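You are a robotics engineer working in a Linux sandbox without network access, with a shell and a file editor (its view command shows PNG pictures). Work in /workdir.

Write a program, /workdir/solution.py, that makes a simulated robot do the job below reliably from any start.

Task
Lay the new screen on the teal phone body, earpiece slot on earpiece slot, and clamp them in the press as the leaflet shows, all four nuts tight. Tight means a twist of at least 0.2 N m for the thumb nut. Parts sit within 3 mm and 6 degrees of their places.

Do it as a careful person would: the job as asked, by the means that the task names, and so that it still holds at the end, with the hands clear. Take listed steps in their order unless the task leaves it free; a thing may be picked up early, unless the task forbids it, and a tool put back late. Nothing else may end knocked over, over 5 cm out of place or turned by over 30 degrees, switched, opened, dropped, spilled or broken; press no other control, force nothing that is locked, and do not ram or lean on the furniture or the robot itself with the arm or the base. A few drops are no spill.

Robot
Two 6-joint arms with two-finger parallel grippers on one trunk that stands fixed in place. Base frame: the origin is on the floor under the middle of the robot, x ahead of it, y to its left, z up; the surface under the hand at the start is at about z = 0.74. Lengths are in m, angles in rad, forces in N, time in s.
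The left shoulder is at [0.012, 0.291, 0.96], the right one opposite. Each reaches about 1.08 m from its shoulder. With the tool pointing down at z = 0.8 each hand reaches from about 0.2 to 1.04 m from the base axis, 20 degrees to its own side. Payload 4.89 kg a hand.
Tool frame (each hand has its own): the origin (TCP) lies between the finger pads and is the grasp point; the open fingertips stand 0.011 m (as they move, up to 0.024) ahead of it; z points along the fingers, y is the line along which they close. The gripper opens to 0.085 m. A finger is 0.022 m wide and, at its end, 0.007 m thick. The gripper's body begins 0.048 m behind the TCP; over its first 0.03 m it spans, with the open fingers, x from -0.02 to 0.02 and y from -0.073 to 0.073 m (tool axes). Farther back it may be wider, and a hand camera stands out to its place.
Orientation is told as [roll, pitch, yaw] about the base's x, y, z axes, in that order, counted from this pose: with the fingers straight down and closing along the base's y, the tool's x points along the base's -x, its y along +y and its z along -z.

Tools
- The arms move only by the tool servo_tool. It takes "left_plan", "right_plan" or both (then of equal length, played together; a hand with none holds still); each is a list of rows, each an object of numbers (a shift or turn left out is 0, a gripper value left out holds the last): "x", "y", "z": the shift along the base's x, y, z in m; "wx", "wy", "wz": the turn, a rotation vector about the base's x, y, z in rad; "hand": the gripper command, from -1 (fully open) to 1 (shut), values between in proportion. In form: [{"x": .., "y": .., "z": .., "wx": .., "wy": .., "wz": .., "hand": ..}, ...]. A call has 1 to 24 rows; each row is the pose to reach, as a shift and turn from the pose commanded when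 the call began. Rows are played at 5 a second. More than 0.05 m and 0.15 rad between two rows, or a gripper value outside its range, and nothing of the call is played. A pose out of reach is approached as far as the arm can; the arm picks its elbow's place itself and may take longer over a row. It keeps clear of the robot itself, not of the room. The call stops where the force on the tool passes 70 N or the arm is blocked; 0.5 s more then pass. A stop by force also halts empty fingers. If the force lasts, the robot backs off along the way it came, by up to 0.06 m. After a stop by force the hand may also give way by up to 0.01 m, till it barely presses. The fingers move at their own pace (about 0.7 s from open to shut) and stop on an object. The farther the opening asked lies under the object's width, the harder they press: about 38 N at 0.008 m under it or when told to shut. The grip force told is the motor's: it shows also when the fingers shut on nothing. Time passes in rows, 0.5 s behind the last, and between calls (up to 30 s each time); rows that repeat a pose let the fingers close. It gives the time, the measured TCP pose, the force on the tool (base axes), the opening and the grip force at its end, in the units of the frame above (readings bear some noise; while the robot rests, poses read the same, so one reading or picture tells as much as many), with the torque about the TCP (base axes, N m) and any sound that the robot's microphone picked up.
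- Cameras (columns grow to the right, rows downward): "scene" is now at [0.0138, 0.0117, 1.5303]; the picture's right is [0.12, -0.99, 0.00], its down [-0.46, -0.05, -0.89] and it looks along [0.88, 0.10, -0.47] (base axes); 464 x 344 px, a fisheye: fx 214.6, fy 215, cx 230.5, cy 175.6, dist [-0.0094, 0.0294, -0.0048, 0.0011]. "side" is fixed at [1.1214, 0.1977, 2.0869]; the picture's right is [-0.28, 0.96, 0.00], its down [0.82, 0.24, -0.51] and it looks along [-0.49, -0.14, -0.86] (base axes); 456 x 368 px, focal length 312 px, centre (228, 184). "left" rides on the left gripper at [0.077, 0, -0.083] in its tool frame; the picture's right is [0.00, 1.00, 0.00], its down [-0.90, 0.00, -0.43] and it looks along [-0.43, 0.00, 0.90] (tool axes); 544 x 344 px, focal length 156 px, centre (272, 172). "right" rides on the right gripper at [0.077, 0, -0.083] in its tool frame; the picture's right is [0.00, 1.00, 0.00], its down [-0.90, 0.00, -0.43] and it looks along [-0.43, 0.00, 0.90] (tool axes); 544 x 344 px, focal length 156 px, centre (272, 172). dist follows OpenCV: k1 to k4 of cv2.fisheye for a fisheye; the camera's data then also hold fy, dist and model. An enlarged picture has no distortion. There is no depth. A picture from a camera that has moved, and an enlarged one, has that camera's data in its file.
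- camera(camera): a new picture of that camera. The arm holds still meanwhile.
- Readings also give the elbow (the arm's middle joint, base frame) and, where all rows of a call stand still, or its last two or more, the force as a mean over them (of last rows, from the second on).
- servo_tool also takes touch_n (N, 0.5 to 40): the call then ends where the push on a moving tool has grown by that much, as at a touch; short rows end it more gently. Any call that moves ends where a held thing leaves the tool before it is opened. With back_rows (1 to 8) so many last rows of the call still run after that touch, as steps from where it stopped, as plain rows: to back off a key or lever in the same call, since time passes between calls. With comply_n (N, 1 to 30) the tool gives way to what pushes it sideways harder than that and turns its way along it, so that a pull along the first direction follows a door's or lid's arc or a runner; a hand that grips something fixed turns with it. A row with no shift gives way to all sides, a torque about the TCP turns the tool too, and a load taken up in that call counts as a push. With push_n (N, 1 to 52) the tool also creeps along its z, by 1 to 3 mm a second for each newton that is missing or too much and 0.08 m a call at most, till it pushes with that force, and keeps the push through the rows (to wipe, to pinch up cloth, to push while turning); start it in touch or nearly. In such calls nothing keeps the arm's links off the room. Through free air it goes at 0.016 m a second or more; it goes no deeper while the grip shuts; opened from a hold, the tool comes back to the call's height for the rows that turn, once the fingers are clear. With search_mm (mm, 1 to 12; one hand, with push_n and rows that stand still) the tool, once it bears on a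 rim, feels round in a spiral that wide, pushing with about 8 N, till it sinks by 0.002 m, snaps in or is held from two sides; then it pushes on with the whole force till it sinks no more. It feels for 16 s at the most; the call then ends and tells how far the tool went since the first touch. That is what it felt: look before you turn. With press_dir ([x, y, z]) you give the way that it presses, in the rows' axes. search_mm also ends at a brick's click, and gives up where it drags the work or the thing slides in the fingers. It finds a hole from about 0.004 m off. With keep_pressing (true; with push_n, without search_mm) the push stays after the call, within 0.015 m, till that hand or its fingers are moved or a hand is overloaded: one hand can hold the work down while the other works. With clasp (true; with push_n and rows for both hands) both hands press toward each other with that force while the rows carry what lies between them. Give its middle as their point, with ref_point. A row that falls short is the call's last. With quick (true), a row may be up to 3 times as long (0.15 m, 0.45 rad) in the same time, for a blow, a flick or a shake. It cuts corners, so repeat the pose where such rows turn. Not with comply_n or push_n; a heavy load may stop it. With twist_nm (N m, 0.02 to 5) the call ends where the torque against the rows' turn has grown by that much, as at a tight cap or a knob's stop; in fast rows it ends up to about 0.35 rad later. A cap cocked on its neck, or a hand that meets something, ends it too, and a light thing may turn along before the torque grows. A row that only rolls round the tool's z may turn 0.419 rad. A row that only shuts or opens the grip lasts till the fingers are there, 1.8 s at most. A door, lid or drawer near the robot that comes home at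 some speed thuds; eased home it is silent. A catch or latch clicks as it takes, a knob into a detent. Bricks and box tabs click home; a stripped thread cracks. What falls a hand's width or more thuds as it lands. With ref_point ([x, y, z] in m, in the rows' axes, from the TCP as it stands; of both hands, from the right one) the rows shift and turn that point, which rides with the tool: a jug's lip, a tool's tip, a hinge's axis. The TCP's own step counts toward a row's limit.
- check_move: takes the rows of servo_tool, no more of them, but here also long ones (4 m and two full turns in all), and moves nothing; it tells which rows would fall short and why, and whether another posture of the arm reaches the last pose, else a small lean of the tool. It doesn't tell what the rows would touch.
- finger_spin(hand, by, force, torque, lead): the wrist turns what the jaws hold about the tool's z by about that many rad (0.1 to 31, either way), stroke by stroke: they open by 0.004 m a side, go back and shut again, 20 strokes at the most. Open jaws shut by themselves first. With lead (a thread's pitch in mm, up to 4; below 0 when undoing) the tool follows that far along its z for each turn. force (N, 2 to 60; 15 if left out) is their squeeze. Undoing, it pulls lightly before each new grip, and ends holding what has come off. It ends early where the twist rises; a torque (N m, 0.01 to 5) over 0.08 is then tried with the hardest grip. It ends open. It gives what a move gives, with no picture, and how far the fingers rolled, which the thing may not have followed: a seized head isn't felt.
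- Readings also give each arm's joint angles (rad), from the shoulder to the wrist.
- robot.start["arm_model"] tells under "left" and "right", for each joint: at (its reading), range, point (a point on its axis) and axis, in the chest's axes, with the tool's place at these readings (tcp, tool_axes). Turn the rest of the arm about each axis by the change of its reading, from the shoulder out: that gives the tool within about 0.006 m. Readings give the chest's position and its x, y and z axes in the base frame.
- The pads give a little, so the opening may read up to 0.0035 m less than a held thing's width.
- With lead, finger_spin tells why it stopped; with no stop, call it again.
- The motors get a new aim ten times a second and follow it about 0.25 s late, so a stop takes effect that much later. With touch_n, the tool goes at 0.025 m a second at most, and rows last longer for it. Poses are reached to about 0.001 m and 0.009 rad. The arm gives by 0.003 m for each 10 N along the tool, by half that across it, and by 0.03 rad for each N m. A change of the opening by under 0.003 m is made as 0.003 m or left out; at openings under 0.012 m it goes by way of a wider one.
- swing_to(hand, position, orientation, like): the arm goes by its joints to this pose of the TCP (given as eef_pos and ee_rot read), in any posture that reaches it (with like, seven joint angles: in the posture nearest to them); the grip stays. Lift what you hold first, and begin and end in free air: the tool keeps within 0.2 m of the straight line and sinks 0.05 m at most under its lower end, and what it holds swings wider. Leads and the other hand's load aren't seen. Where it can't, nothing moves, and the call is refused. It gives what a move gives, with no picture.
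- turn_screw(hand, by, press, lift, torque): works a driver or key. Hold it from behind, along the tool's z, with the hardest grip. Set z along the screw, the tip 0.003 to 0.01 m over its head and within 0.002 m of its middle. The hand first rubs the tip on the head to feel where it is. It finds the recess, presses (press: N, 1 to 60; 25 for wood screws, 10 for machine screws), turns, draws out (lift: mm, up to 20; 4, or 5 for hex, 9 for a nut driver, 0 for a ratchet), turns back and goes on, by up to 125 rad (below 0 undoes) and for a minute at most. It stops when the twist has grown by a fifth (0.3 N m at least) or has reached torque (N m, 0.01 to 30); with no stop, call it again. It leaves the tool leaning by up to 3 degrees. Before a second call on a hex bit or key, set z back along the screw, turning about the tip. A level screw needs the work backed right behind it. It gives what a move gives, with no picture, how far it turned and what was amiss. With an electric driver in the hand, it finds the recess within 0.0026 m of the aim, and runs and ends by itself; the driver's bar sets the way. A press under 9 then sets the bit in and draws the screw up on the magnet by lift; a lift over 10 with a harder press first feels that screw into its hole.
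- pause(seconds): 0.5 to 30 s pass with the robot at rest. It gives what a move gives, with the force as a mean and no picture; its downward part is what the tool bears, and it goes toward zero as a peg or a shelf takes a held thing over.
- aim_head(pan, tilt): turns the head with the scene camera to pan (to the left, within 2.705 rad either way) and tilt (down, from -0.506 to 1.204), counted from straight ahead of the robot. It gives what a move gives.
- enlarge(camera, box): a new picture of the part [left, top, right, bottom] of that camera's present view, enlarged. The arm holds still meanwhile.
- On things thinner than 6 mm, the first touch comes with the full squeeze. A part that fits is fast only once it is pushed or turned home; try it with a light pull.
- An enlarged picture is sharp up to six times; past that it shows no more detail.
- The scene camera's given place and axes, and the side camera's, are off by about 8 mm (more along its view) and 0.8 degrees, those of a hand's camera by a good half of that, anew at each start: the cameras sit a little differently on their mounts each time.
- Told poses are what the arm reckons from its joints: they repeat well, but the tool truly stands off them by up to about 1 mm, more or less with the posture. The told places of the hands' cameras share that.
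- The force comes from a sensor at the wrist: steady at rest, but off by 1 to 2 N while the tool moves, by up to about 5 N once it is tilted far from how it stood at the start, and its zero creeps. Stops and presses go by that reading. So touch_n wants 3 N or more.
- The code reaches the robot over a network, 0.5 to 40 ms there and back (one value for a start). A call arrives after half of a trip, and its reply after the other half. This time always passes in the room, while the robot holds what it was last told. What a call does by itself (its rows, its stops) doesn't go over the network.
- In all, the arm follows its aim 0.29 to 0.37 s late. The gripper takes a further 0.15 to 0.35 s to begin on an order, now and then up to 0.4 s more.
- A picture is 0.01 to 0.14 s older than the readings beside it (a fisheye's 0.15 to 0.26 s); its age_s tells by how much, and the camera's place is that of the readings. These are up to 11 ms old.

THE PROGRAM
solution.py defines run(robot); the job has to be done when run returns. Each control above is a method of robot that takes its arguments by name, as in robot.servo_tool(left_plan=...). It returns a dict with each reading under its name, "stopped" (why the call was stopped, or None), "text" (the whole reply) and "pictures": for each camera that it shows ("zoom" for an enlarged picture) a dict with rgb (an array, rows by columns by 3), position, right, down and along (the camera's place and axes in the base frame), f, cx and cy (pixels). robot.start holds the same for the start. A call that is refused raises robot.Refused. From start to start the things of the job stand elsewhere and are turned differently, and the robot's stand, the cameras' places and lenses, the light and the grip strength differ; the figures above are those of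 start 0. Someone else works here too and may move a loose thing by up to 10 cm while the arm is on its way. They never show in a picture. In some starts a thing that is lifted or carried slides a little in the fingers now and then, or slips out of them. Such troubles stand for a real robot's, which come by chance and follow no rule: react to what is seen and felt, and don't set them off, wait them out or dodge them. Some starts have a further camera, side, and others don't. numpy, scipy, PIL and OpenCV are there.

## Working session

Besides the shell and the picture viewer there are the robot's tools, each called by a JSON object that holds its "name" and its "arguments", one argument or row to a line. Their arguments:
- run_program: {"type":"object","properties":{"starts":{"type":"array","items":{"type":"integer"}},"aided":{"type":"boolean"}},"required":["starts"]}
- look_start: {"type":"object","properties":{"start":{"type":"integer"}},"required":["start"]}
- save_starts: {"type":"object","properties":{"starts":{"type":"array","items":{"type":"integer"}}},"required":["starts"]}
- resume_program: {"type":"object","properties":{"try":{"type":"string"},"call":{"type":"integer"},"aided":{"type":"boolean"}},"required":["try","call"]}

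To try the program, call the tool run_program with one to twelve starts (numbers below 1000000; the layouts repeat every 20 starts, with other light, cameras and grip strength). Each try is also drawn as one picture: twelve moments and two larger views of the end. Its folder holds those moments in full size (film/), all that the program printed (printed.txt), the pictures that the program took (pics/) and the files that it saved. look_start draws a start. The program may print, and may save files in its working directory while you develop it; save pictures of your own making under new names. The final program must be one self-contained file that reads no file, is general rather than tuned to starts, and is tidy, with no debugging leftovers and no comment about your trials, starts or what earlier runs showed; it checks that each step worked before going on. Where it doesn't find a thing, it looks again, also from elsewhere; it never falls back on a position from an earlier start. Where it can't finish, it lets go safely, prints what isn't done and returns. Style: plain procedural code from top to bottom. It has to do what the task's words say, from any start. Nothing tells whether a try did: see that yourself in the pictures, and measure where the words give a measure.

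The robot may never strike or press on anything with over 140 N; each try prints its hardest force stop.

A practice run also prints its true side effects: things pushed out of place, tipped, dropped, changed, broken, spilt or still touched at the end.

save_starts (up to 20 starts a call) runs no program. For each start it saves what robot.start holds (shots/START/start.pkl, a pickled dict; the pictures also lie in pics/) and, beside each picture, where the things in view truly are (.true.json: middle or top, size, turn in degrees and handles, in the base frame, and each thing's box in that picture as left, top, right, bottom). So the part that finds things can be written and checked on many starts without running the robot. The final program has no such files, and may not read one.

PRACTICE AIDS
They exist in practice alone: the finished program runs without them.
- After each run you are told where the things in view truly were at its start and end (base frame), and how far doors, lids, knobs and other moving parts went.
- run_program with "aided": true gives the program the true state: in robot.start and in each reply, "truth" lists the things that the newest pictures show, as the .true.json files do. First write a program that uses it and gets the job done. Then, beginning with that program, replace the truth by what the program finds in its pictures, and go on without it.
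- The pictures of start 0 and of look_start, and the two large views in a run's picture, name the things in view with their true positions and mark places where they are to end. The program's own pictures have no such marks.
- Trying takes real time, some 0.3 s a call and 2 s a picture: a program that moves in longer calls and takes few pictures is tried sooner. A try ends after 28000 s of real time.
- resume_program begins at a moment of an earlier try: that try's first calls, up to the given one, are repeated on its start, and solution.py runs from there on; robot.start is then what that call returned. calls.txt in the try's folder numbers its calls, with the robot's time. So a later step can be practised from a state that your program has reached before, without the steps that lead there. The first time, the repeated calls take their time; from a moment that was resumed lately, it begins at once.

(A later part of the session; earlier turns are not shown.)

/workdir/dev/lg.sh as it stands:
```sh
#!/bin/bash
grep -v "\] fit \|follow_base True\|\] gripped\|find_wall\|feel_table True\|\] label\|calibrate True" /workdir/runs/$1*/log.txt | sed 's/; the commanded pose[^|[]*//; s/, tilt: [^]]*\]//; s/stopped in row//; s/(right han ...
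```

{"name": "run_program", "arguments": {
  "starts": [210,211,212,213,214,215,216,217,218,219,225,229]
}}

```text
start 210: the program ran to its end; ended at 1566 s after 621 calls; force stops 0; side effects: none; picture: runs/033_start210/film.png
truly, at the start (base frame, m): press base middle [0.727, -0.224, 0.766], turned 147.0 degrees; silicone bed middle [0.555, -0.003, 0.758], turned -95.0 degrees; bare phone body middle [0.645, -0.011, 0.76], turned -95.0 degrees; new screen middle [0.735, -0.019, 0.757], turned -95.0 degrees; soft pad middle [0.651, -0.434, 0.758], turned -95.0 degrees; pressure plate middle [0.741, -0.441, 0.759], turned -95.0 degrees; clamp bar middle [0.569, -0.564, 0.744], turned 9.0 degrees; clamp bar middle [0.571, -0.4, 0.744], turned 1.0 degrees; stop sleeve middle [0.527, -0.365, 0.751], turned -34.0 degrees; stop sleeve middle [0.532, -0.326, 0.751], turned -32.0 degrees; stop sleeve middle [0.496, -0.151, 0.751], turned 121.0 degrees; stop sleeve middle [0.501, -0.235, 0.751], turned -118.0 degrees; thumb nut middle [0.585, -0.221, 0.747], turned 48.0 degrees; thumb nut middle [0.526, -0.428, 0.747], turned -76.0 degrees; thumb nut middle [0.572, -0.299, 0.747], turned 4.0 degrees; thumb nut middle [0.824, -0.517, 0.747], turned 15.0 degrees
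truly, at the end (base frame, m): press base middle [0.726, -0.224, 0.766], turned 146.0 degrees; silicone bed middle [0.726, -0.224, 0.756], turned 146.0 degrees; bare phone body middle [0.726, -0.224, 0.762], turned 146.0 degrees; new screen middle [0.726, -0.223, 0.765], turned 146.0 degrees; soft pad middle [0.725, -0.223, 0.768], turned -34.0 degrees; pressure plate middle [0.726, -0.224, 0.773], turned -34.0 degrees; clamp bar middle [0.759, -0.245, 0.781], turned 146.0 degrees; clamp bar middle [0.693, -0.201, 0.781], turned 146.0 degrees; stop sleeve middle [0.735, -0.283, 0.765], turned -150.0 degrees; stop sleeve middle [0.668, -0.238, 0.765], turned -144.0 degrees; stop sleeve middle [0.717, -0.165, 0.765], turned 168.0 degrees; stop sleeve middle [0.783, -0.21, 0.765], turned -59.0 degrees; thumb nut middle [0.668, -0.238, 0.792], turned -71.0 degrees; thumb nut middle [0.717, -0.165, 0.792], turned -43.0 degrees; thumb nut middle [0.784, -0.209, 0.792], turned -26.0 degrees; thumb nut middle [0.735, -0.282, 0.792], turned 9.0 degrees
Done: the screen is clamped and all four nuts are tight.

start 211: the program ran to its end; ended at 1461 s after 534 calls; force stops 0; side effects: none; picture: runs/033_start211/film.png
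truly, at the start (base frame, m): press base middle [0.745, -0.216, 0.766], turned -5.0 degrees; silicone bed middle [0.62, 0.015, 0.758], turned -90.0 degrees; bare phone body middle [0.71, 0.015, 0.76], turned -90.0 degrees; new screen middle [0.8, 0.015, 0.757], turned -90.0 degrees; soft pad middle [0.741, -0.4, 0.758], turned -91.0 degrees; pressure plate middle [0.831, -0.401, 0.759], turned -91.0 degrees; clamp bar middle [0.584, -0.346, 0.744], turned 4.0 degrees; clamp bar middle [0.636, -0.352, 0.744], turned 16.0 degrees; stop sleeve middle [0.632, -0.165, 0.751], turned -138.0 degrees; stop sleeve middle [0.89, -0.066, 0.751], turned -20.0 degrees; stop sleeve middle [0.722, -0.112, 0.751], turned 51.0 degrees; stop sleeve middle [0.593, -0.247, 0.751], turned 45.0 degrees; thumb nut middle [0.614, -0.117, 0.747], turned -112.0 degrees; thumb nut middle [0.534, -0.032, 0.747], turned 149.0 degrees; thumb nut middle [0.528, 0.05, 0.747], turned -78.0 degrees; thumb nut middle [0.589, -0.18, 0.747], turned 16.0 degrees
truly, at the end (base frame, m): press base middle [0.742, -0.216, 0.766], turned -5.0 degrees; silicone bed middle [0.742, -0.216, 0.756], turned 175.0 degrees; bare phone body middle [0.742, -0.216, 0.762], turned -5.0 degrees; new screen middle [0.742, -0.216, 0.765], turned -5.0 degrees; soft pad middle [0.742, -0.216, 0.768], turned -5.0 degrees; pressure plate middle [0.742, -0.216, 0.773], turned 175.0 degrees; clamp bar middle [0.782, -0.22, 0.781], turned 174.0 degrees; clamp bar middle [0.703, -0.213, 0.781], turned 175.0 degrees; stop sleeve middle [0.699, -0.255, 0.765], turned 123.0 degrees; stop sleeve middle [0.707, -0.168, 0.765], turned 55.0 degrees; stop sleeve middle [0.786, -0.176, 0.765], turned 140.0 degrees; stop sleeve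 middle [0.779, -0.263, 0.765], turned -50.0 degrees; thumb nut middle [0.698, -0.256, 0.792], turned 132.0 degrees; thumb nut middle [0.778, -0.263, 0.792], turned 91.0 degrees; thumb nut middle [0.706, -0.168, 0.792], turned -82.0 degrees; thumb nut middle [0.786, -0.175, 0.792], turned -9.0 degrees
Done: the screen is clamped and all four nuts are tight.

start 212: the program ran to its end; ended at 1672 s after 705 calls; force stops 0; side effects: none; picture: runs/033_start212/film.png
truly, at the start (base frame, m): press base middle [0.735, -0.228, 0.766], turned -89.0 degrees; silicone bed middle [0.572, -0.031, 0.758], turned -92.0 degrees; bare phone body middle [0.662, -0.034, 0.76], turned -92.0 degrees; new screen middle [0.752, -0.037, 0.757], turned -92.0 degrees; soft pad middle [0.745, -0.454, 0.758], turned -64.0 degrees; pressure plate middle [0.826, -0.414, 0.759], turned -64.0 degrees; clamp bar middle [0.537, -0.434, 0.744], turned 19.0 degrees; clamp bar middle [0.609, -0.425, 0.744], turned 3.0 degrees; stop sleeve middle [0.584, -0.166, 0.751], turned -92.0 degrees; stop sleeve middle [0.869, -0.214, 0.751], turned 141.0 degrees; stop sleeve middle [0.549, -0.142, 0.751], turned -177.0 degrees; stop sleeve middle [0.619, -0.161, 0.751], turned 94.0 degrees; thumb nut middle [0.553, -0.343, 0.747], turned -9.0 degrees; thumb nut middle [0.64, -0.308, 0.747], turned 9.0 degrees; thumb nut middle [0.636, -0.251, 0.747], turned 91.0 degrees; thumb nut middle [0.636, -0.535, 0.747], turned -6.0 degrees
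truly, at the end (base frame, m): press base middle [0.733, -0.228, 0.766], turned -90.0 degrees; silicone bed middle [0.733, -0.229, 0.756], turned -90.0 degrees; bare phone body middle [0.733, -0.228, 0.762], turned -90.0 degrees; new screen middle [0.733, -0.229, 0.765], turned -90.0 degrees; soft pad middle [0.733, -0.229, 0.768], turned 90.0 degrees; pressure plate middle [0.733, -0.229, 0.773], turned 90.0 degrees; clamp bar middle [0.733, -0.188, 0.781], turned 90.0 degrees; clamp bar middle [0.732, -0.267, 0.781], turned 90.0 degrees; stop sleeve middle [0.689, -0.269, 0.765], turned -96.0 degrees; stop sleeve middle [0.776, -0.188, 0.765], turned 167.0 degrees; stop sleeve middle [0.777, -0.268, 0.765], turned 97.0 degrees; thumb nut middle [0.689, -0.268, 0.792], turned -119.0 degrees; thumb nut middle [0.689, -0.188, 0.792], turned 75.0 degrees; thumb nut middle [0.777, -0.268, 0.792], turned 70.0 degrees; thumb nut middle [0.777, -0.188, 0.792], turned 59.0 degrees; long parts rest middle [0.662, -0.034, 0.748], turned -92.0 degrees
Done: the screen is clamped and all four nuts are tight.

start 213: the program ran to its end; ended at 163 s after 86 calls; force stops 0; side effects: none; picture: runs/033_start213/film.png
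truly, at the start (base frame, m): press base middle [0.628, -0.217, 0.766], turned -85.0 degrees; silicone bed middle [0.517, -0.006, 0.758], turned -91.0 degrees; bare phone body middle [0.607, -0.008, 0.76], turned -91.0 degrees; new screen middle [0.697, -0.01, 0.757], turned -91.0 degrees; soft pad middle [0.639, -0.394, 0.758], turned -93.0 degrees; pressure plate middle [0.729, -0.399, 0.759], turned -93.0 degrees; clamp bar middle [0.466, -0.434, 0.744], turned 6.0 degrees; clamp bar middle [0.556, -0.413, 0.744], turned -6.0 degrees; stop sleeve middle [0.734, -0.213, 0.751], turned 149.0 degrees; stop sleeve middle [0.523, -0.301, 0.751], turned 108.0 degrees; stop sleeve middle [0.438, -0.005, 0.751], turned 110.0 degrees; stop sleeve middle [0.742, -0.129, 0.751], turned -39.0 degrees; thumb nut middle [0.42, -0.112, 0.747], turned -9.0 degrees; thumb nut middle [0.571, -0.523, 0.747], turned -161.0 degrees; thumb nut middle [0.473, -0.53, 0.747], turned 91.0 degrees; thumb nut middle [0.53, -0.241, 0.747], turned -64.0 degrees
truly, at the end (base frame, m): press base middle [0.628, -0.217, 0.766], turned -85.0 degrees; silicone bed middle [0.517, -0.006, 0.758], turned -91.0 degrees; bare phone body middle [0.607, -0.008, 0.76], turned -91.0 degrees; new screen middle [0.697, -0.01, 0.757], turned -91.0 degrees; soft pad middle [0.639, -0.394, 0.758], turned -93.0 degrees; pressure plate middle [0.729, -0.399, 0.759], turned -93.0 degrees; clamp bar middle [0.466, -0.434, 0.744], turned 6.0 degrees; clamp bar middle [0.556, -0.413, 0.744], turned -6.0 degrees; stop sleeve middle [0.734, -0.213, 0.751], turned 149.0 degrees; stop sleeve middle [0.523, -0.301, 0.751], turned 108.0 degrees; stop sleeve middle [0.438, -0.005, 0.751], turned 110.0 degrees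; stop sleeve middle [0.742, -0.129, 0.751], turned -39.0 degrees; thumb nut middle [0.42, -0.112, 0.747], turned -9.0 degrees; thumb nut middle [0.571, -0.523, 0.747], turned -161.0 degrees; thumb nut middle [0.473, -0.53, 0.747], turned 91.0 degrees; thumb nut middle [0.53, -0.241, 0.747], turned -64.0 degrees
Not done: the hand camera could not be calibrated on the base. Still to be fitted: bed, body, screen, pad, plate, sleeve, bar, nut.

start 214: the program ran to its end; ended at 1455 s after 532 calls; force stops 0; side effects: none; picture: runs/033_start214/film.png
truly, at the start (base frame, m): press base middle [0.768, -0.286, 0.766], turned -86.0 degrees; silicone bed middle [0.61, -0.081, 0.758], turned -86.0 degrees; bare phone body middle [0.7, -0.075, 0.76], turned -86.0 degrees; new screen middle [0.79, -0.069, 0.757], turned -86.0 degrees; soft pad middle [0.716, -0.518, 0.758], turned -98.0 degrees; pressure plate middle [0.805, -0.531, 0.759], turned -98.0 degrees; clamp bar middle [0.574, -0.443, 0.744], turned -4.0 degrees; clamp bar middle [0.637, -0.457, 0.744], turned -4.0 degrees; stop sleeve middle [0.875, -0.216, 0.751], turned -56.0 degrees; stop sleeve middle [0.614, -0.373, 0.751], turned 73.0 degrees; stop sleeve middle [0.859, -0.38, 0.751], turned 10.0 degrees; stop sleeve middle [0.568, -0.241, 0.751], turned 147.0 degrees; thumb nut middle [0.645, -0.218, 0.747], turned 139.0 degrees; thumb nut middle [0.62, -0.576, 0.747], turned 74.0 degrees; thumb nut middle [0.53, -0.115, 0.747], turned -157.0 degrees; thumb nut middle [0.555, -0.59, 0.747], turned 6.0 degrees
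truly, at the end (base frame, m): press base middle [0.766, -0.285, 0.766], turned -86.0 degrees; silicone bed middle [0.766, -0.285, 0.756], turned 94.0 degrees; bare phone body middle [0.766, -0.285, 0.762], turned -86.0 degrees; new screen middle [0.766, -0.285, 0.765], turned -86.0 degrees; soft pad middle [0.766, -0.285, 0.768], turned -85.0 degrees; pressure plate middle [0.766, -0.285, 0.773], turned 94.0 degrees; clamp bar middle [0.763, -0.245, 0.781], turned 94.0 degrees; clamp bar middle [0.768, -0.324, 0.781], turned 94.0 degrees; stop sleeve middle [0.813, -0.321, 0.765], turned -61.0 degrees; stop sleeve middle [0.725, -0.328, 0.765], turned 64.0 degrees; stop sleeve middle [0.719, -0.248, 0.765], turned 22.0 degrees; stop sleeve middle [0.807, -0.242, 0.765], turned 160.0 degrees; thumb nut middle [0.813, -0.322, 0.792], turned 119.0 degrees; thumb nut middle [0.725, -0.328, 0.792], turned -15.0 degrees; thumb nut middle [0.719, -0.248, 0.792], turned -134.0 degrees; thumb nut middle [0.807, -0.242, 0.792], turned 5.0 degrees
Done: the screen is clamped and all four nuts are tight.

start 215: the program ran to its end; ended at 1568 s after 615 calls; force stops 0; side effects: none; picture: runs/033_start215/film.png
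truly, at the start (base frame, m): press base middle [0.767, -0.181, 0.766], turned -87.0 degrees; silicone bed middle [0.645, 0.047, 0.758], turned -96.0 degrees; bare phone body middle [0.735, 0.037, 0.76], turned -96.0 degrees; new screen middle [0.824, 0.027, 0.757], turned -96.0 degrees; soft pad middle [0.737, -0.383, 0.758], turned -83.0 degrees; pressure plate middle [0.826, -0.372, 0.759], turned -83.0 degrees; clamp bar middle [0.586, -0.355, 0.744], turned 6.0 degrees; clamp bar middle [0.634, -0.402, 0.744], turned -177.0 degrees; stop sleeve middle [0.529, -0.269, 0.751], turned -79.0 degrees; stop sleeve middle [0.667, -0.25, 0.751], turned 126.0 degrees; stop sleeve middle [0.565, -0.024, 0.751], turned 163.0 degrees; stop sleeve middle [0.604, -0.496, 0.751], turned -108.0 degrees; thumb nut middle [0.596, -0.088, 0.747], turned -72.0 degrees; thumb nut middle [0.871, -0.107, 0.747], turned -113.0 degrees; thumb nut middle [0.632, -0.15, 0.747], turned 161.0 degrees; thumb nut middle [0.555, -0.224, 0.747], turned -118.0 degrees
truly, at the end (base frame, m): press base middle [0.765, -0.181, 0.766], turned -87.0 degrees; silicone bed middle [0.765, -0.182, 0.756], turned -87.0 degrees; bare phone body middle [0.765, -0.181, 0.762], turned -88.0 degrees; new screen middle [0.766, -0.182, 0.765], turned -88.0 degrees; soft pad middle [0.765, -0.182, 0.768], turned 93.0 degrees; pressure plate middle [0.765, -0.181, 0.773], turned 93.0 degrees; clamp bar middle [0.767, -0.221, 0.781], turned 93.0 degrees; clamp bar middle [0.764, -0.141, 0.781], turned -87.0 degrees; stop sleeve middle [0.72, -0.143, 0.765], turned -71.0 degrees; stop sleeve middle [0.811, -0.22, 0.765], turned 123.0 degrees; stop sleeve middle [0.724, -0.224, 0.765], turned 132.0 degrees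; stop sleeve middle [0.808, -0.14, 0.765], turned -56.0 degrees; thumb nut middle [0.723, -0.223, 0.792], turned 87.0 degrees; thumb nut middle [0.811, -0.219, 0.792], turned -133.0 degrees; thumb nut middle [0.72, -0.143, 0.792], turned -131.0 degrees; thumb nut middle [0.807, -0.139, 0.792], turned -147.0 degrees
Done: the screen is clamped and all four nuts are tight.

start 216: the program ran to its end; ended at 1471 s after 552 calls; force stops 0; side effects: none; picture: runs/033_start216/film.png
truly, at the start (base frame, m): press base middle [0.689, -0.211, 0.766], turned -93.0 degrees; silicone bed middle [0.601, -0.02, 0.758], turned -86.0 degrees; bare phone body middle [0.691, -0.014, 0.76], turned -86.0 degrees; new screen middle [0.781, -0.008, 0.757], turned -86.0 degrees; soft pad middle [0.679, -0.392, 0.758], turned -98.0 degrees; pressure plate middle [0.768, -0.404, 0.759], turned -98.0 degrees; clamp bar middle [0.511, -0.508, 0.744], turned 177.0 degrees; clamp bar middle [0.575, -0.445, 0.744], turned -14.0 degrees; stop sleeve middle [0.55, -0.337, 0.751], turned 14.0 degrees; stop sleeve middle [0.573, -0.236, 0.751], turned -4.0 degrees; stop sleeve middle [0.496, -0.008, 0.751], turned -123.0 degrees; stop sleeve middle [0.501, -0.318, 0.751], turned -180.0 degrees; thumb nut middle [0.55, -0.133, 0.747], turned 56.0 degrees; thumb nut middle [0.795, -0.155, 0.747], turned -37.0 degrees; thumb nut middle [0.5, -0.094, 0.747], turned -82.0 degrees; thumb nut middle [0.528, -0.194, 0.747], turned -177.0 degrees
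truly, at the end (base frame, m): press base middle [0.687, -0.211, 0.766], turned -92.0 degrees; silicone bed middle [0.687, -0.211, 0.756], turned -92.0 degrees; bare phone body middle [0.687, -0.21, 0.762], turned -92.0 degrees; new screen middle [0.687, -0.211, 0.765], turned -92.0 degrees; soft pad middle [0.688, -0.211, 0.768], turned 88.0 degrees; pressure plate middle [0.688, -0.211, 0.773], turned 88.0 degrees; clamp bar middle [0.689, -0.171, 0.781], turned 87.0 degrees; clamp bar middle [0.685, -0.251, 0.781], turned 88.0 degrees; stop sleeve middle [0.645, -0.169, 0.765], turned 22.0 degrees; stop sleeve middle [0.73, -0.252, 0.765], turned -13.0 degrees; stop sleeve middle [0.733, -0.172, 0.765], turned -162.0 degrees; stop sleeve middle [0.642, -0.248, 0.765], turned 178.0 degrees; thumb nut middle [0.73, -0.253, 0.792], turned -15.0 degrees; thumb nut middle [0.642, -0.249, 0.792], turned -94.0 degrees; thumb nut middle [0.733, -0.173, 0.792], turned -111.0 degrees; thumb nut middle [0.645, -0.169, 0.792], turned -112.0 degrees
Done: the screen is clamped and all four nuts are tight.

start 217: the program ran to its end; ended at 1673 s after 657 calls; force stops 0; side effects: none; picture: runs/033_start217/film.png
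truly, at the start (base frame, m): press base middle [0.655, -0.18, 0.766], turned -90.0 degrees; silicone bed middle [0.522, 0.036, 0.758], turned -91.0 degrees; bare phone body middle [0.612, 0.034, 0.76], turned -91.0 degrees; new screen middle [0.702, 0.033, 0.757], turned -91.0 degrees; soft pad middle [0.61, -0.375, 0.758], turned -90.0 degrees; pressure plate middle [0.7, -0.375, 0.759], turned -90.0 degrees; clamp bar middle [0.442, -0.343, 0.744], turned 176.0 degrees; clamp bar middle [0.525, -0.346, 0.744], turned 5.0 degrees; stop sleeve middle [0.567, -0.145, 0.751], turned -80.0 degrees; stop sleeve middle [0.765, -0.362, 0.751], turned -111.0 degrees; stop sleeve middle [0.446, -0.254, 0.751], turned -149.0 degrees; stop sleeve middle [0.78, -0.205, 0.751], turned -124.0 degrees; thumb nut middle [0.554, -0.08, 0.747], turned -57.0 degrees; thumb nut middle [0.439, 0.047, 0.747], turned 146.0 degrees; thumb nut middle [0.782, -0.091, 0.747], turned -134.0 degrees; thumb nut middle [0.475, -0.182, 0.747], turned 1.0 degrees
truly, at the end (base frame, m): press base middle [0.651, -0.18, 0.766], turned -92.0 degrees; silicone bed middle [0.651, -0.18, 0.756], turned -92.0 degrees; bare phone body middle [0.651, -0.18, 0.762], turned -92.0 degrees; new screen middle [0.651, -0.18, 0.765], turned -92.0 degrees; soft pad middle [0.651, -0.18, 0.768], turned -92.0 degrees; pressure plate middle [0.651, -0.18, 0.773], turned -92.0 degrees; clamp bar middle [0.652, -0.14, 0.781], turned -92.0 degrees; clamp bar middle [0.651, -0.22, 0.781], turned -92.0 degrees; stop sleeve middle [0.694, -0.221, 0.765], turned -119.0 degrees; stop sleeve middle [0.606, -0.218, 0.765], turned -120.0 degrees; stop sleeve middle [0.696, -0.142, 0.765], turned -161.0 degrees; stop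 sleeve middle [0.609, -0.139, 0.765], turned -119.0 degrees; thumb nut middle [0.694, -0.221, 0.792], turned -75.0 degrees; thumb nut middle [0.696, -0.141, 0.792], turned -47.0 degrees; thumb nut middle [0.608, -0.139, 0.792], turned -71.0 degrees; thumb nut middle [0.606, -0.219, 0.792], turned -60.0 degrees
Done: the screen is clamped and all four nuts are tight.

start 218: the program ran to its end; ended at 1408 s after 513 calls; force stops 0; side effects: none; picture: runs/033_start218/film.png
truly, at the start (base frame, m): press base middle [0.797, -0.18, 0.766], turned 71.0 degrees; silicone bed middle [0.662, 0.033, 0.758], turned -88.0 degrees; bare phone body middle [0.752, 0.036, 0.76], turned -88.0 degrees; new screen middle [0.842, 0.039, 0.757], turned -88.0 degrees; soft pad middle [0.752, -0.393, 0.758], turned -82.0 degrees; pressure plate middle [0.841, -0.379, 0.759], turned -82.0 degrees; clamp bar middle [0.667, -0.385, 0.744], turned 4.0 degrees; clamp bar middle [0.627, -0.396, 0.744], turned 3.0 degrees; stop sleeve middle [0.557, -0.02, 0.751], turned -86.0 degrees; stop sleeve middle [0.68, -0.089, 0.751], turned -52.0 degrees; stop sleeve middle [0.551, -0.134, 0.751], turned 179.0 degrees; stop sleeve middle [0.639, -0.293, 0.751], turned -9.0 degrees; thumb nut middle [0.588, -0.18, 0.747], turned 111.0 degrees; thumb nut middle [0.578, -0.329, 0.747], turned 171.0 degrees; thumb nut middle [0.658, -0.214, 0.747], turned -123.0 degrees; thumb nut middle [0.595, -0.253, 0.747], turned 21.0 degrees
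truly, at the end (base frame, m): press base middle [0.795, -0.179, 0.766], turned 70.0 degrees; silicone bed middle [0.795, -0.179, 0.756], turned -109.0 degrees; bare phone body middle [0.795, -0.179, 0.762], turned 71.0 degrees; new screen middle [0.796, -0.179, 0.765], turned 71.0 degrees; soft pad middle [0.795, -0.18, 0.768], turned 70.0 degrees; pressure plate middle [0.795, -0.179, 0.773], turned 70.0 degrees; clamp bar middle [0.808, -0.141, 0.781], turned 70.0 degrees; clamp bar middle [0.783, -0.216, 0.781], turned 70.0 degrees; stop sleeve middle [0.74, -0.201, 0.765], turned 55.0 degrees; stop sleeve middle [0.767, -0.127, 0.765], turned 83.0 degrees; stop sleeve middle [0.85, -0.156, 0.765], turned 135.0 degrees; stop sleeve middle [0.823, -0.232, 0.765], turned -32.0 degrees; thumb nut middle [0.823, -0.232, 0.792], turned 68.0 degrees; thumb nut middle [0.74, -0.202, 0.792], turned 36.0 degrees; thumb nut middle [0.767, -0.127, 0.792], turned -76.0 degrees; thumb nut middle [0.85, -0.156, 0.792], turned 10.0 degrees
Done: the screen is clamped and all four nuts are tight.

start 219: the program ran to its end; ended at 1361 s after 520 calls; force stops 0; side effects: none; picture: runs/033_start219/film.png
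truly, at the start (base frame, m): press base middle [0.627, -0.214, 0.766], turned -90.0 degrees; silicone bed middle [0.562, -0.015, 0.758], turned -87.0 degrees; bare phone body middle [0.651, -0.009, 0.76], turned -87.0 degrees; new screen middle [0.741, -0.004, 0.757], turned -87.0 degrees; soft pad middle [0.637, -0.429, 0.758], turned -113.0 degrees; pressure plate middle [0.72, -0.463, 0.759], turned -113.0 degrees; clamp bar middle [0.522, -0.565, 0.744], turned -180.0 degrees; clamp bar middle [0.478, -0.401, 0.744], turned 0.0 degrees; stop sleeve middle [0.463, -0.303, 0.751], turned 106.0 degrees; stop sleeve middle [0.466, -0.081, 0.751], turned 138.0 degrees; stop sleeve middle [0.53, -0.437, 0.751], turned 164.0 degrees; stop sleeve middle [0.435, -0.233, 0.751], turned -62.0 degrees; thumb nut middle [0.519, -0.151, 0.747], turned 142.0 degrees; thumb nut middle [0.724, -0.233, 0.747], turned 155.0 degrees; thumb nut middle [0.486, -0.225, 0.747], turned -121.0 degrees; thumb nut middle [0.527, -0.318, 0.747], turned 133.0 degrees
truly, at the end (base frame, m): press base middle [0.626, -0.214, 0.766], turned -90.0 degrees; silicone bed middle [0.626, -0.214, 0.756], turned -90.0 degrees; bare phone body middle [0.626, -0.213, 0.762], turned -90.0 degrees; new screen middle [0.626, -0.213, 0.765], turned -90.0 degrees; soft pad middle [0.626, -0.214, 0.768], turned -90.0 degrees; pressure plate middle [0.626, -0.214, 0.773], turned -90.0 degrees; clamp bar middle [0.625, -0.174, 0.781], turned -90.0 degrees; clamp bar middle [0.625, -0.254, 0.781], turned 90.0 degrees; stop sleeve middle [0.67, -0.254, 0.765], turned 122.0 degrees; stop sleeve middle [0.582, -0.254, 0.765], turned 100.0 degrees; stop sleeve middle [0.67, -0.174, 0.765], turned -155.0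 degrees; stop sleeve middle [0.582, -0.174, 0.765], turned -79.0 degrees; thumb nut middle [0.582, -0.174, 0.792], turned 30.0 degrees; thumb nut middle [0.67, -0.254, 0.792], turned 135.0 degrees; thumb nut middle [0.582, -0.254, 0.792], turned 129.0 degrees; thumb nut middle [0.67, -0.174, 0.792], turned 110.0 degrees
Done: the screen is clamped and all four nuts are tight.

start 225: the program ran to its end; ended at 1375 s after 524 calls; force stops 0; side effects: none; picture: runs/033_start225/film.png
truly, at the start (base frame, m): press base middle [0.711, -0.279, 0.766], turned -97.0 degrees; silicone bed middle [0.563, -0.092, 0.758], turned -87.0 degrees; bare phone body middle [0.652, -0.087, 0.76], turned -87.0 degrees; new screen middle [0.742, -0.082, 0.757], turned -87.0 degrees; soft pad middle [0.677, -0.484, 0.758], turned -97.0 degrees; pressure plate middle [0.767, -0.496, 0.759], turned -97.0 degrees; clamp bar middle [0.525, -0.444, 0.744], turned 53.0 degrees; clamp bar middle [0.544, -0.6, 0.744], turned 44.0 degrees; stop sleeve middle [0.513, -0.345, 0.751], turned -122.0 degrees; stop sleeve middle [0.477, -0.163, 0.751], turned 69.0 degrees; stop sleeve middle [0.618, -0.197, 0.751], turned -79.0 degrees; thumb nut middle [0.497, -0.282, 0.747], turned 39.0 degrees; thumb nut middle [0.593, -0.291, 0.747], turned 119.0 degrees; thumb nut middle [0.485, -0.034, 0.747], turned -102.0 degrees; short parts rest middle [0.722, -0.49, 0.748], turned -97.0 degrees; slim plug middle [0.558, 0.058, 0.743], turned 90.0 degrees
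truly, at the end (base frame, m): press base middle [0.71, -0.278, 0.766], turned -97.0 degrees; silicone bed middle [0.709, -0.278, 0.756], turned -97.0 degrees; bare phone body middle [0.709, -0.278, 0.762], turned -97.0 degrees; new screen middle [0.709, -0.278, 0.766], turned -96.0 degrees; soft pad middle [0.71, -0.278, 0.769], turned 83.0 degrees; pressure plate middle [0.71, -0.278, 0.774], turned 83.0 degrees; clamp bar middle [0.705, -0.318, 0.781], turned 83.0 degrees; clamp bar middle [0.715, -0.239, 0.781], turned 83.0 degrees; stop sleeve middle [0.67, -0.233, 0.765], turned -86.0 degrees; stop sleeve middle [0.661, -0.312, 0.765], turned -126.0 degrees; stop sleeve middle [0.758, -0.243, 0.765], turned 28.0 degrees; stop sleeve middle [0.749, -0.323, 0.765], turned -80.0 degrees; thumb nut middle [0.671, -0.233, 0.792], turned 13.0 degrees; thumb nut middle [0.661, -0.312, 0.792], turned -82.0 degrees; thumb nut middle [0.748, -0.323, 0.792], turned 84.0 degrees; thumb nut middle [0.758, -0.244, 0.792], turned -127.0 degrees
Done: the screen is clamped and all four nuts are tight.

start 229: the program ran to its end; ended at 1424 s after 529 calls; force stops 0; side effects: none; picture: runs/033_start229/film.png
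truly, at the start (base frame, m): press base middle [0.746, -0.169, 0.766], turned -88.0 degrees; silicone bed middle [0.618, 0.033, 0.758], turned -89.0 degrees; bare phone body middle [0.708, 0.034, 0.76], turned -89.0 degrees; new screen middle [0.798, 0.035, 0.757], turned -89.0 degrees; soft pad middle [0.745, -0.416, 0.758], turned -68.0 degrees; pressure plate middle [0.829, -0.382, 0.759], turned -68.0 degrees; clamp bar middle [0.562, -0.406, 0.744], turned 1.0 degrees; clamp bar middle [0.61, -0.398, 0.744], turned 6.0 degrees; stop sleeve middle [0.836, -0.076, 0.751], turned -56.0 degrees; stop sleeve middle [0.558, -0.246, 0.751], turned 74.0 degrees; stop sleeve middle [0.653, -0.343, 0.751], turned 116.0 degrees; stop sleeve middle [0.54, 0.06, 0.751], turned 164.0 degrees; thumb nut middle [0.628, -0.241, 0.747], turned 143.0 degrees; thumb nut middle [0.608, -0.154, 0.747], turned -102.0 degrees; thumb nut middle [0.883, -0.134, 0.747], turned 96.0 degrees; thumb nut middle [0.532, -0.318, 0.747], turned -122.0 degrees
truly, at the end (base frame, m): press base middle [0.744, -0.169, 0.766], turned -88.0 degrees; silicone bed middle [0.744, -0.169, 0.756], turned -88.0 degrees; bare phone body middle [0.744, -0.169, 0.762], turned -88.0 degrees; new screen middle [0.744, -0.169, 0.765], turned -88.0 degrees; soft pad middle [0.743, -0.169, 0.768], turned -88.0 degrees; pressure plate middle [0.743, -0.169, 0.773], turned 92.0 degrees; clamp bar middle [0.742, -0.128, 0.781], turned 92.0 degrees; clamp bar middle [0.744, -0.208, 0.781], turned 92.0 degrees; stop sleeve middle [0.789, -0.207, 0.765], turned -57.0 degrees; stop sleeve middle [0.7, -0.21, 0.765], turned 65.0 degrees; stop sleeve middle [0.699, -0.131, 0.765], turned 107.0 degrees; stop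 sleeve middle [0.787, -0.128, 0.765], turned 135.0 degrees; thumb nut middle [0.789, -0.207, 0.792], turned 108.0 degrees; thumb nut middle [0.698, -0.13, 0.792], turned -33.0 degrees; thumb nut middle [0.701, -0.21, 0.792], turned -9.0 degrees; thumb nut middle [0.786, -0.127, 0.792], turned -159.0 degrees
Done: the screen is clamped and all four nuts are tight.
```

```bash
cd /workdir; ls; ls src; wc -l src/*; dev/lg.sh 033_start213 | head -80
```

```text
__pycache__
build.sh
dev
m1.png
m2.png
m_scene.png
pics
runs
shots
solution.py
src
src_v1
src_v2
src_v3
start0
summ.py
a_head.py
b_vision.py
c_room.py
d_motion.py
e_survey.py
f_locate.py
g_handle.py
old_task.txt
z_debug.py
  195 src/a_head.py
  315 src/b_vision.py
  236 src/c_room.py
  128 src/d_motion.py
  224 src/e_survey.py
  170 src/f_locate.py
  397 src/g_handle.py
  326 src/old_task.txt
   54 src/z_debug.py
 2045 total
[22 t41] calibrate False [0. 0. 0. 0. 0. 0.] | w 0.0851 g 0.0
[43 t81] calibrate False [0. 0. 0. 0. 0. 0.] | w 0.0848 g 0.1
[64 t121] calibrate False [0. 0. 0. 0. 0. 0.] | w 0.0848 g 0.1
[85 t161] calibrate False [0. 0. 0. 0. 0. 0.] | w 0.0851 g 0.0
```

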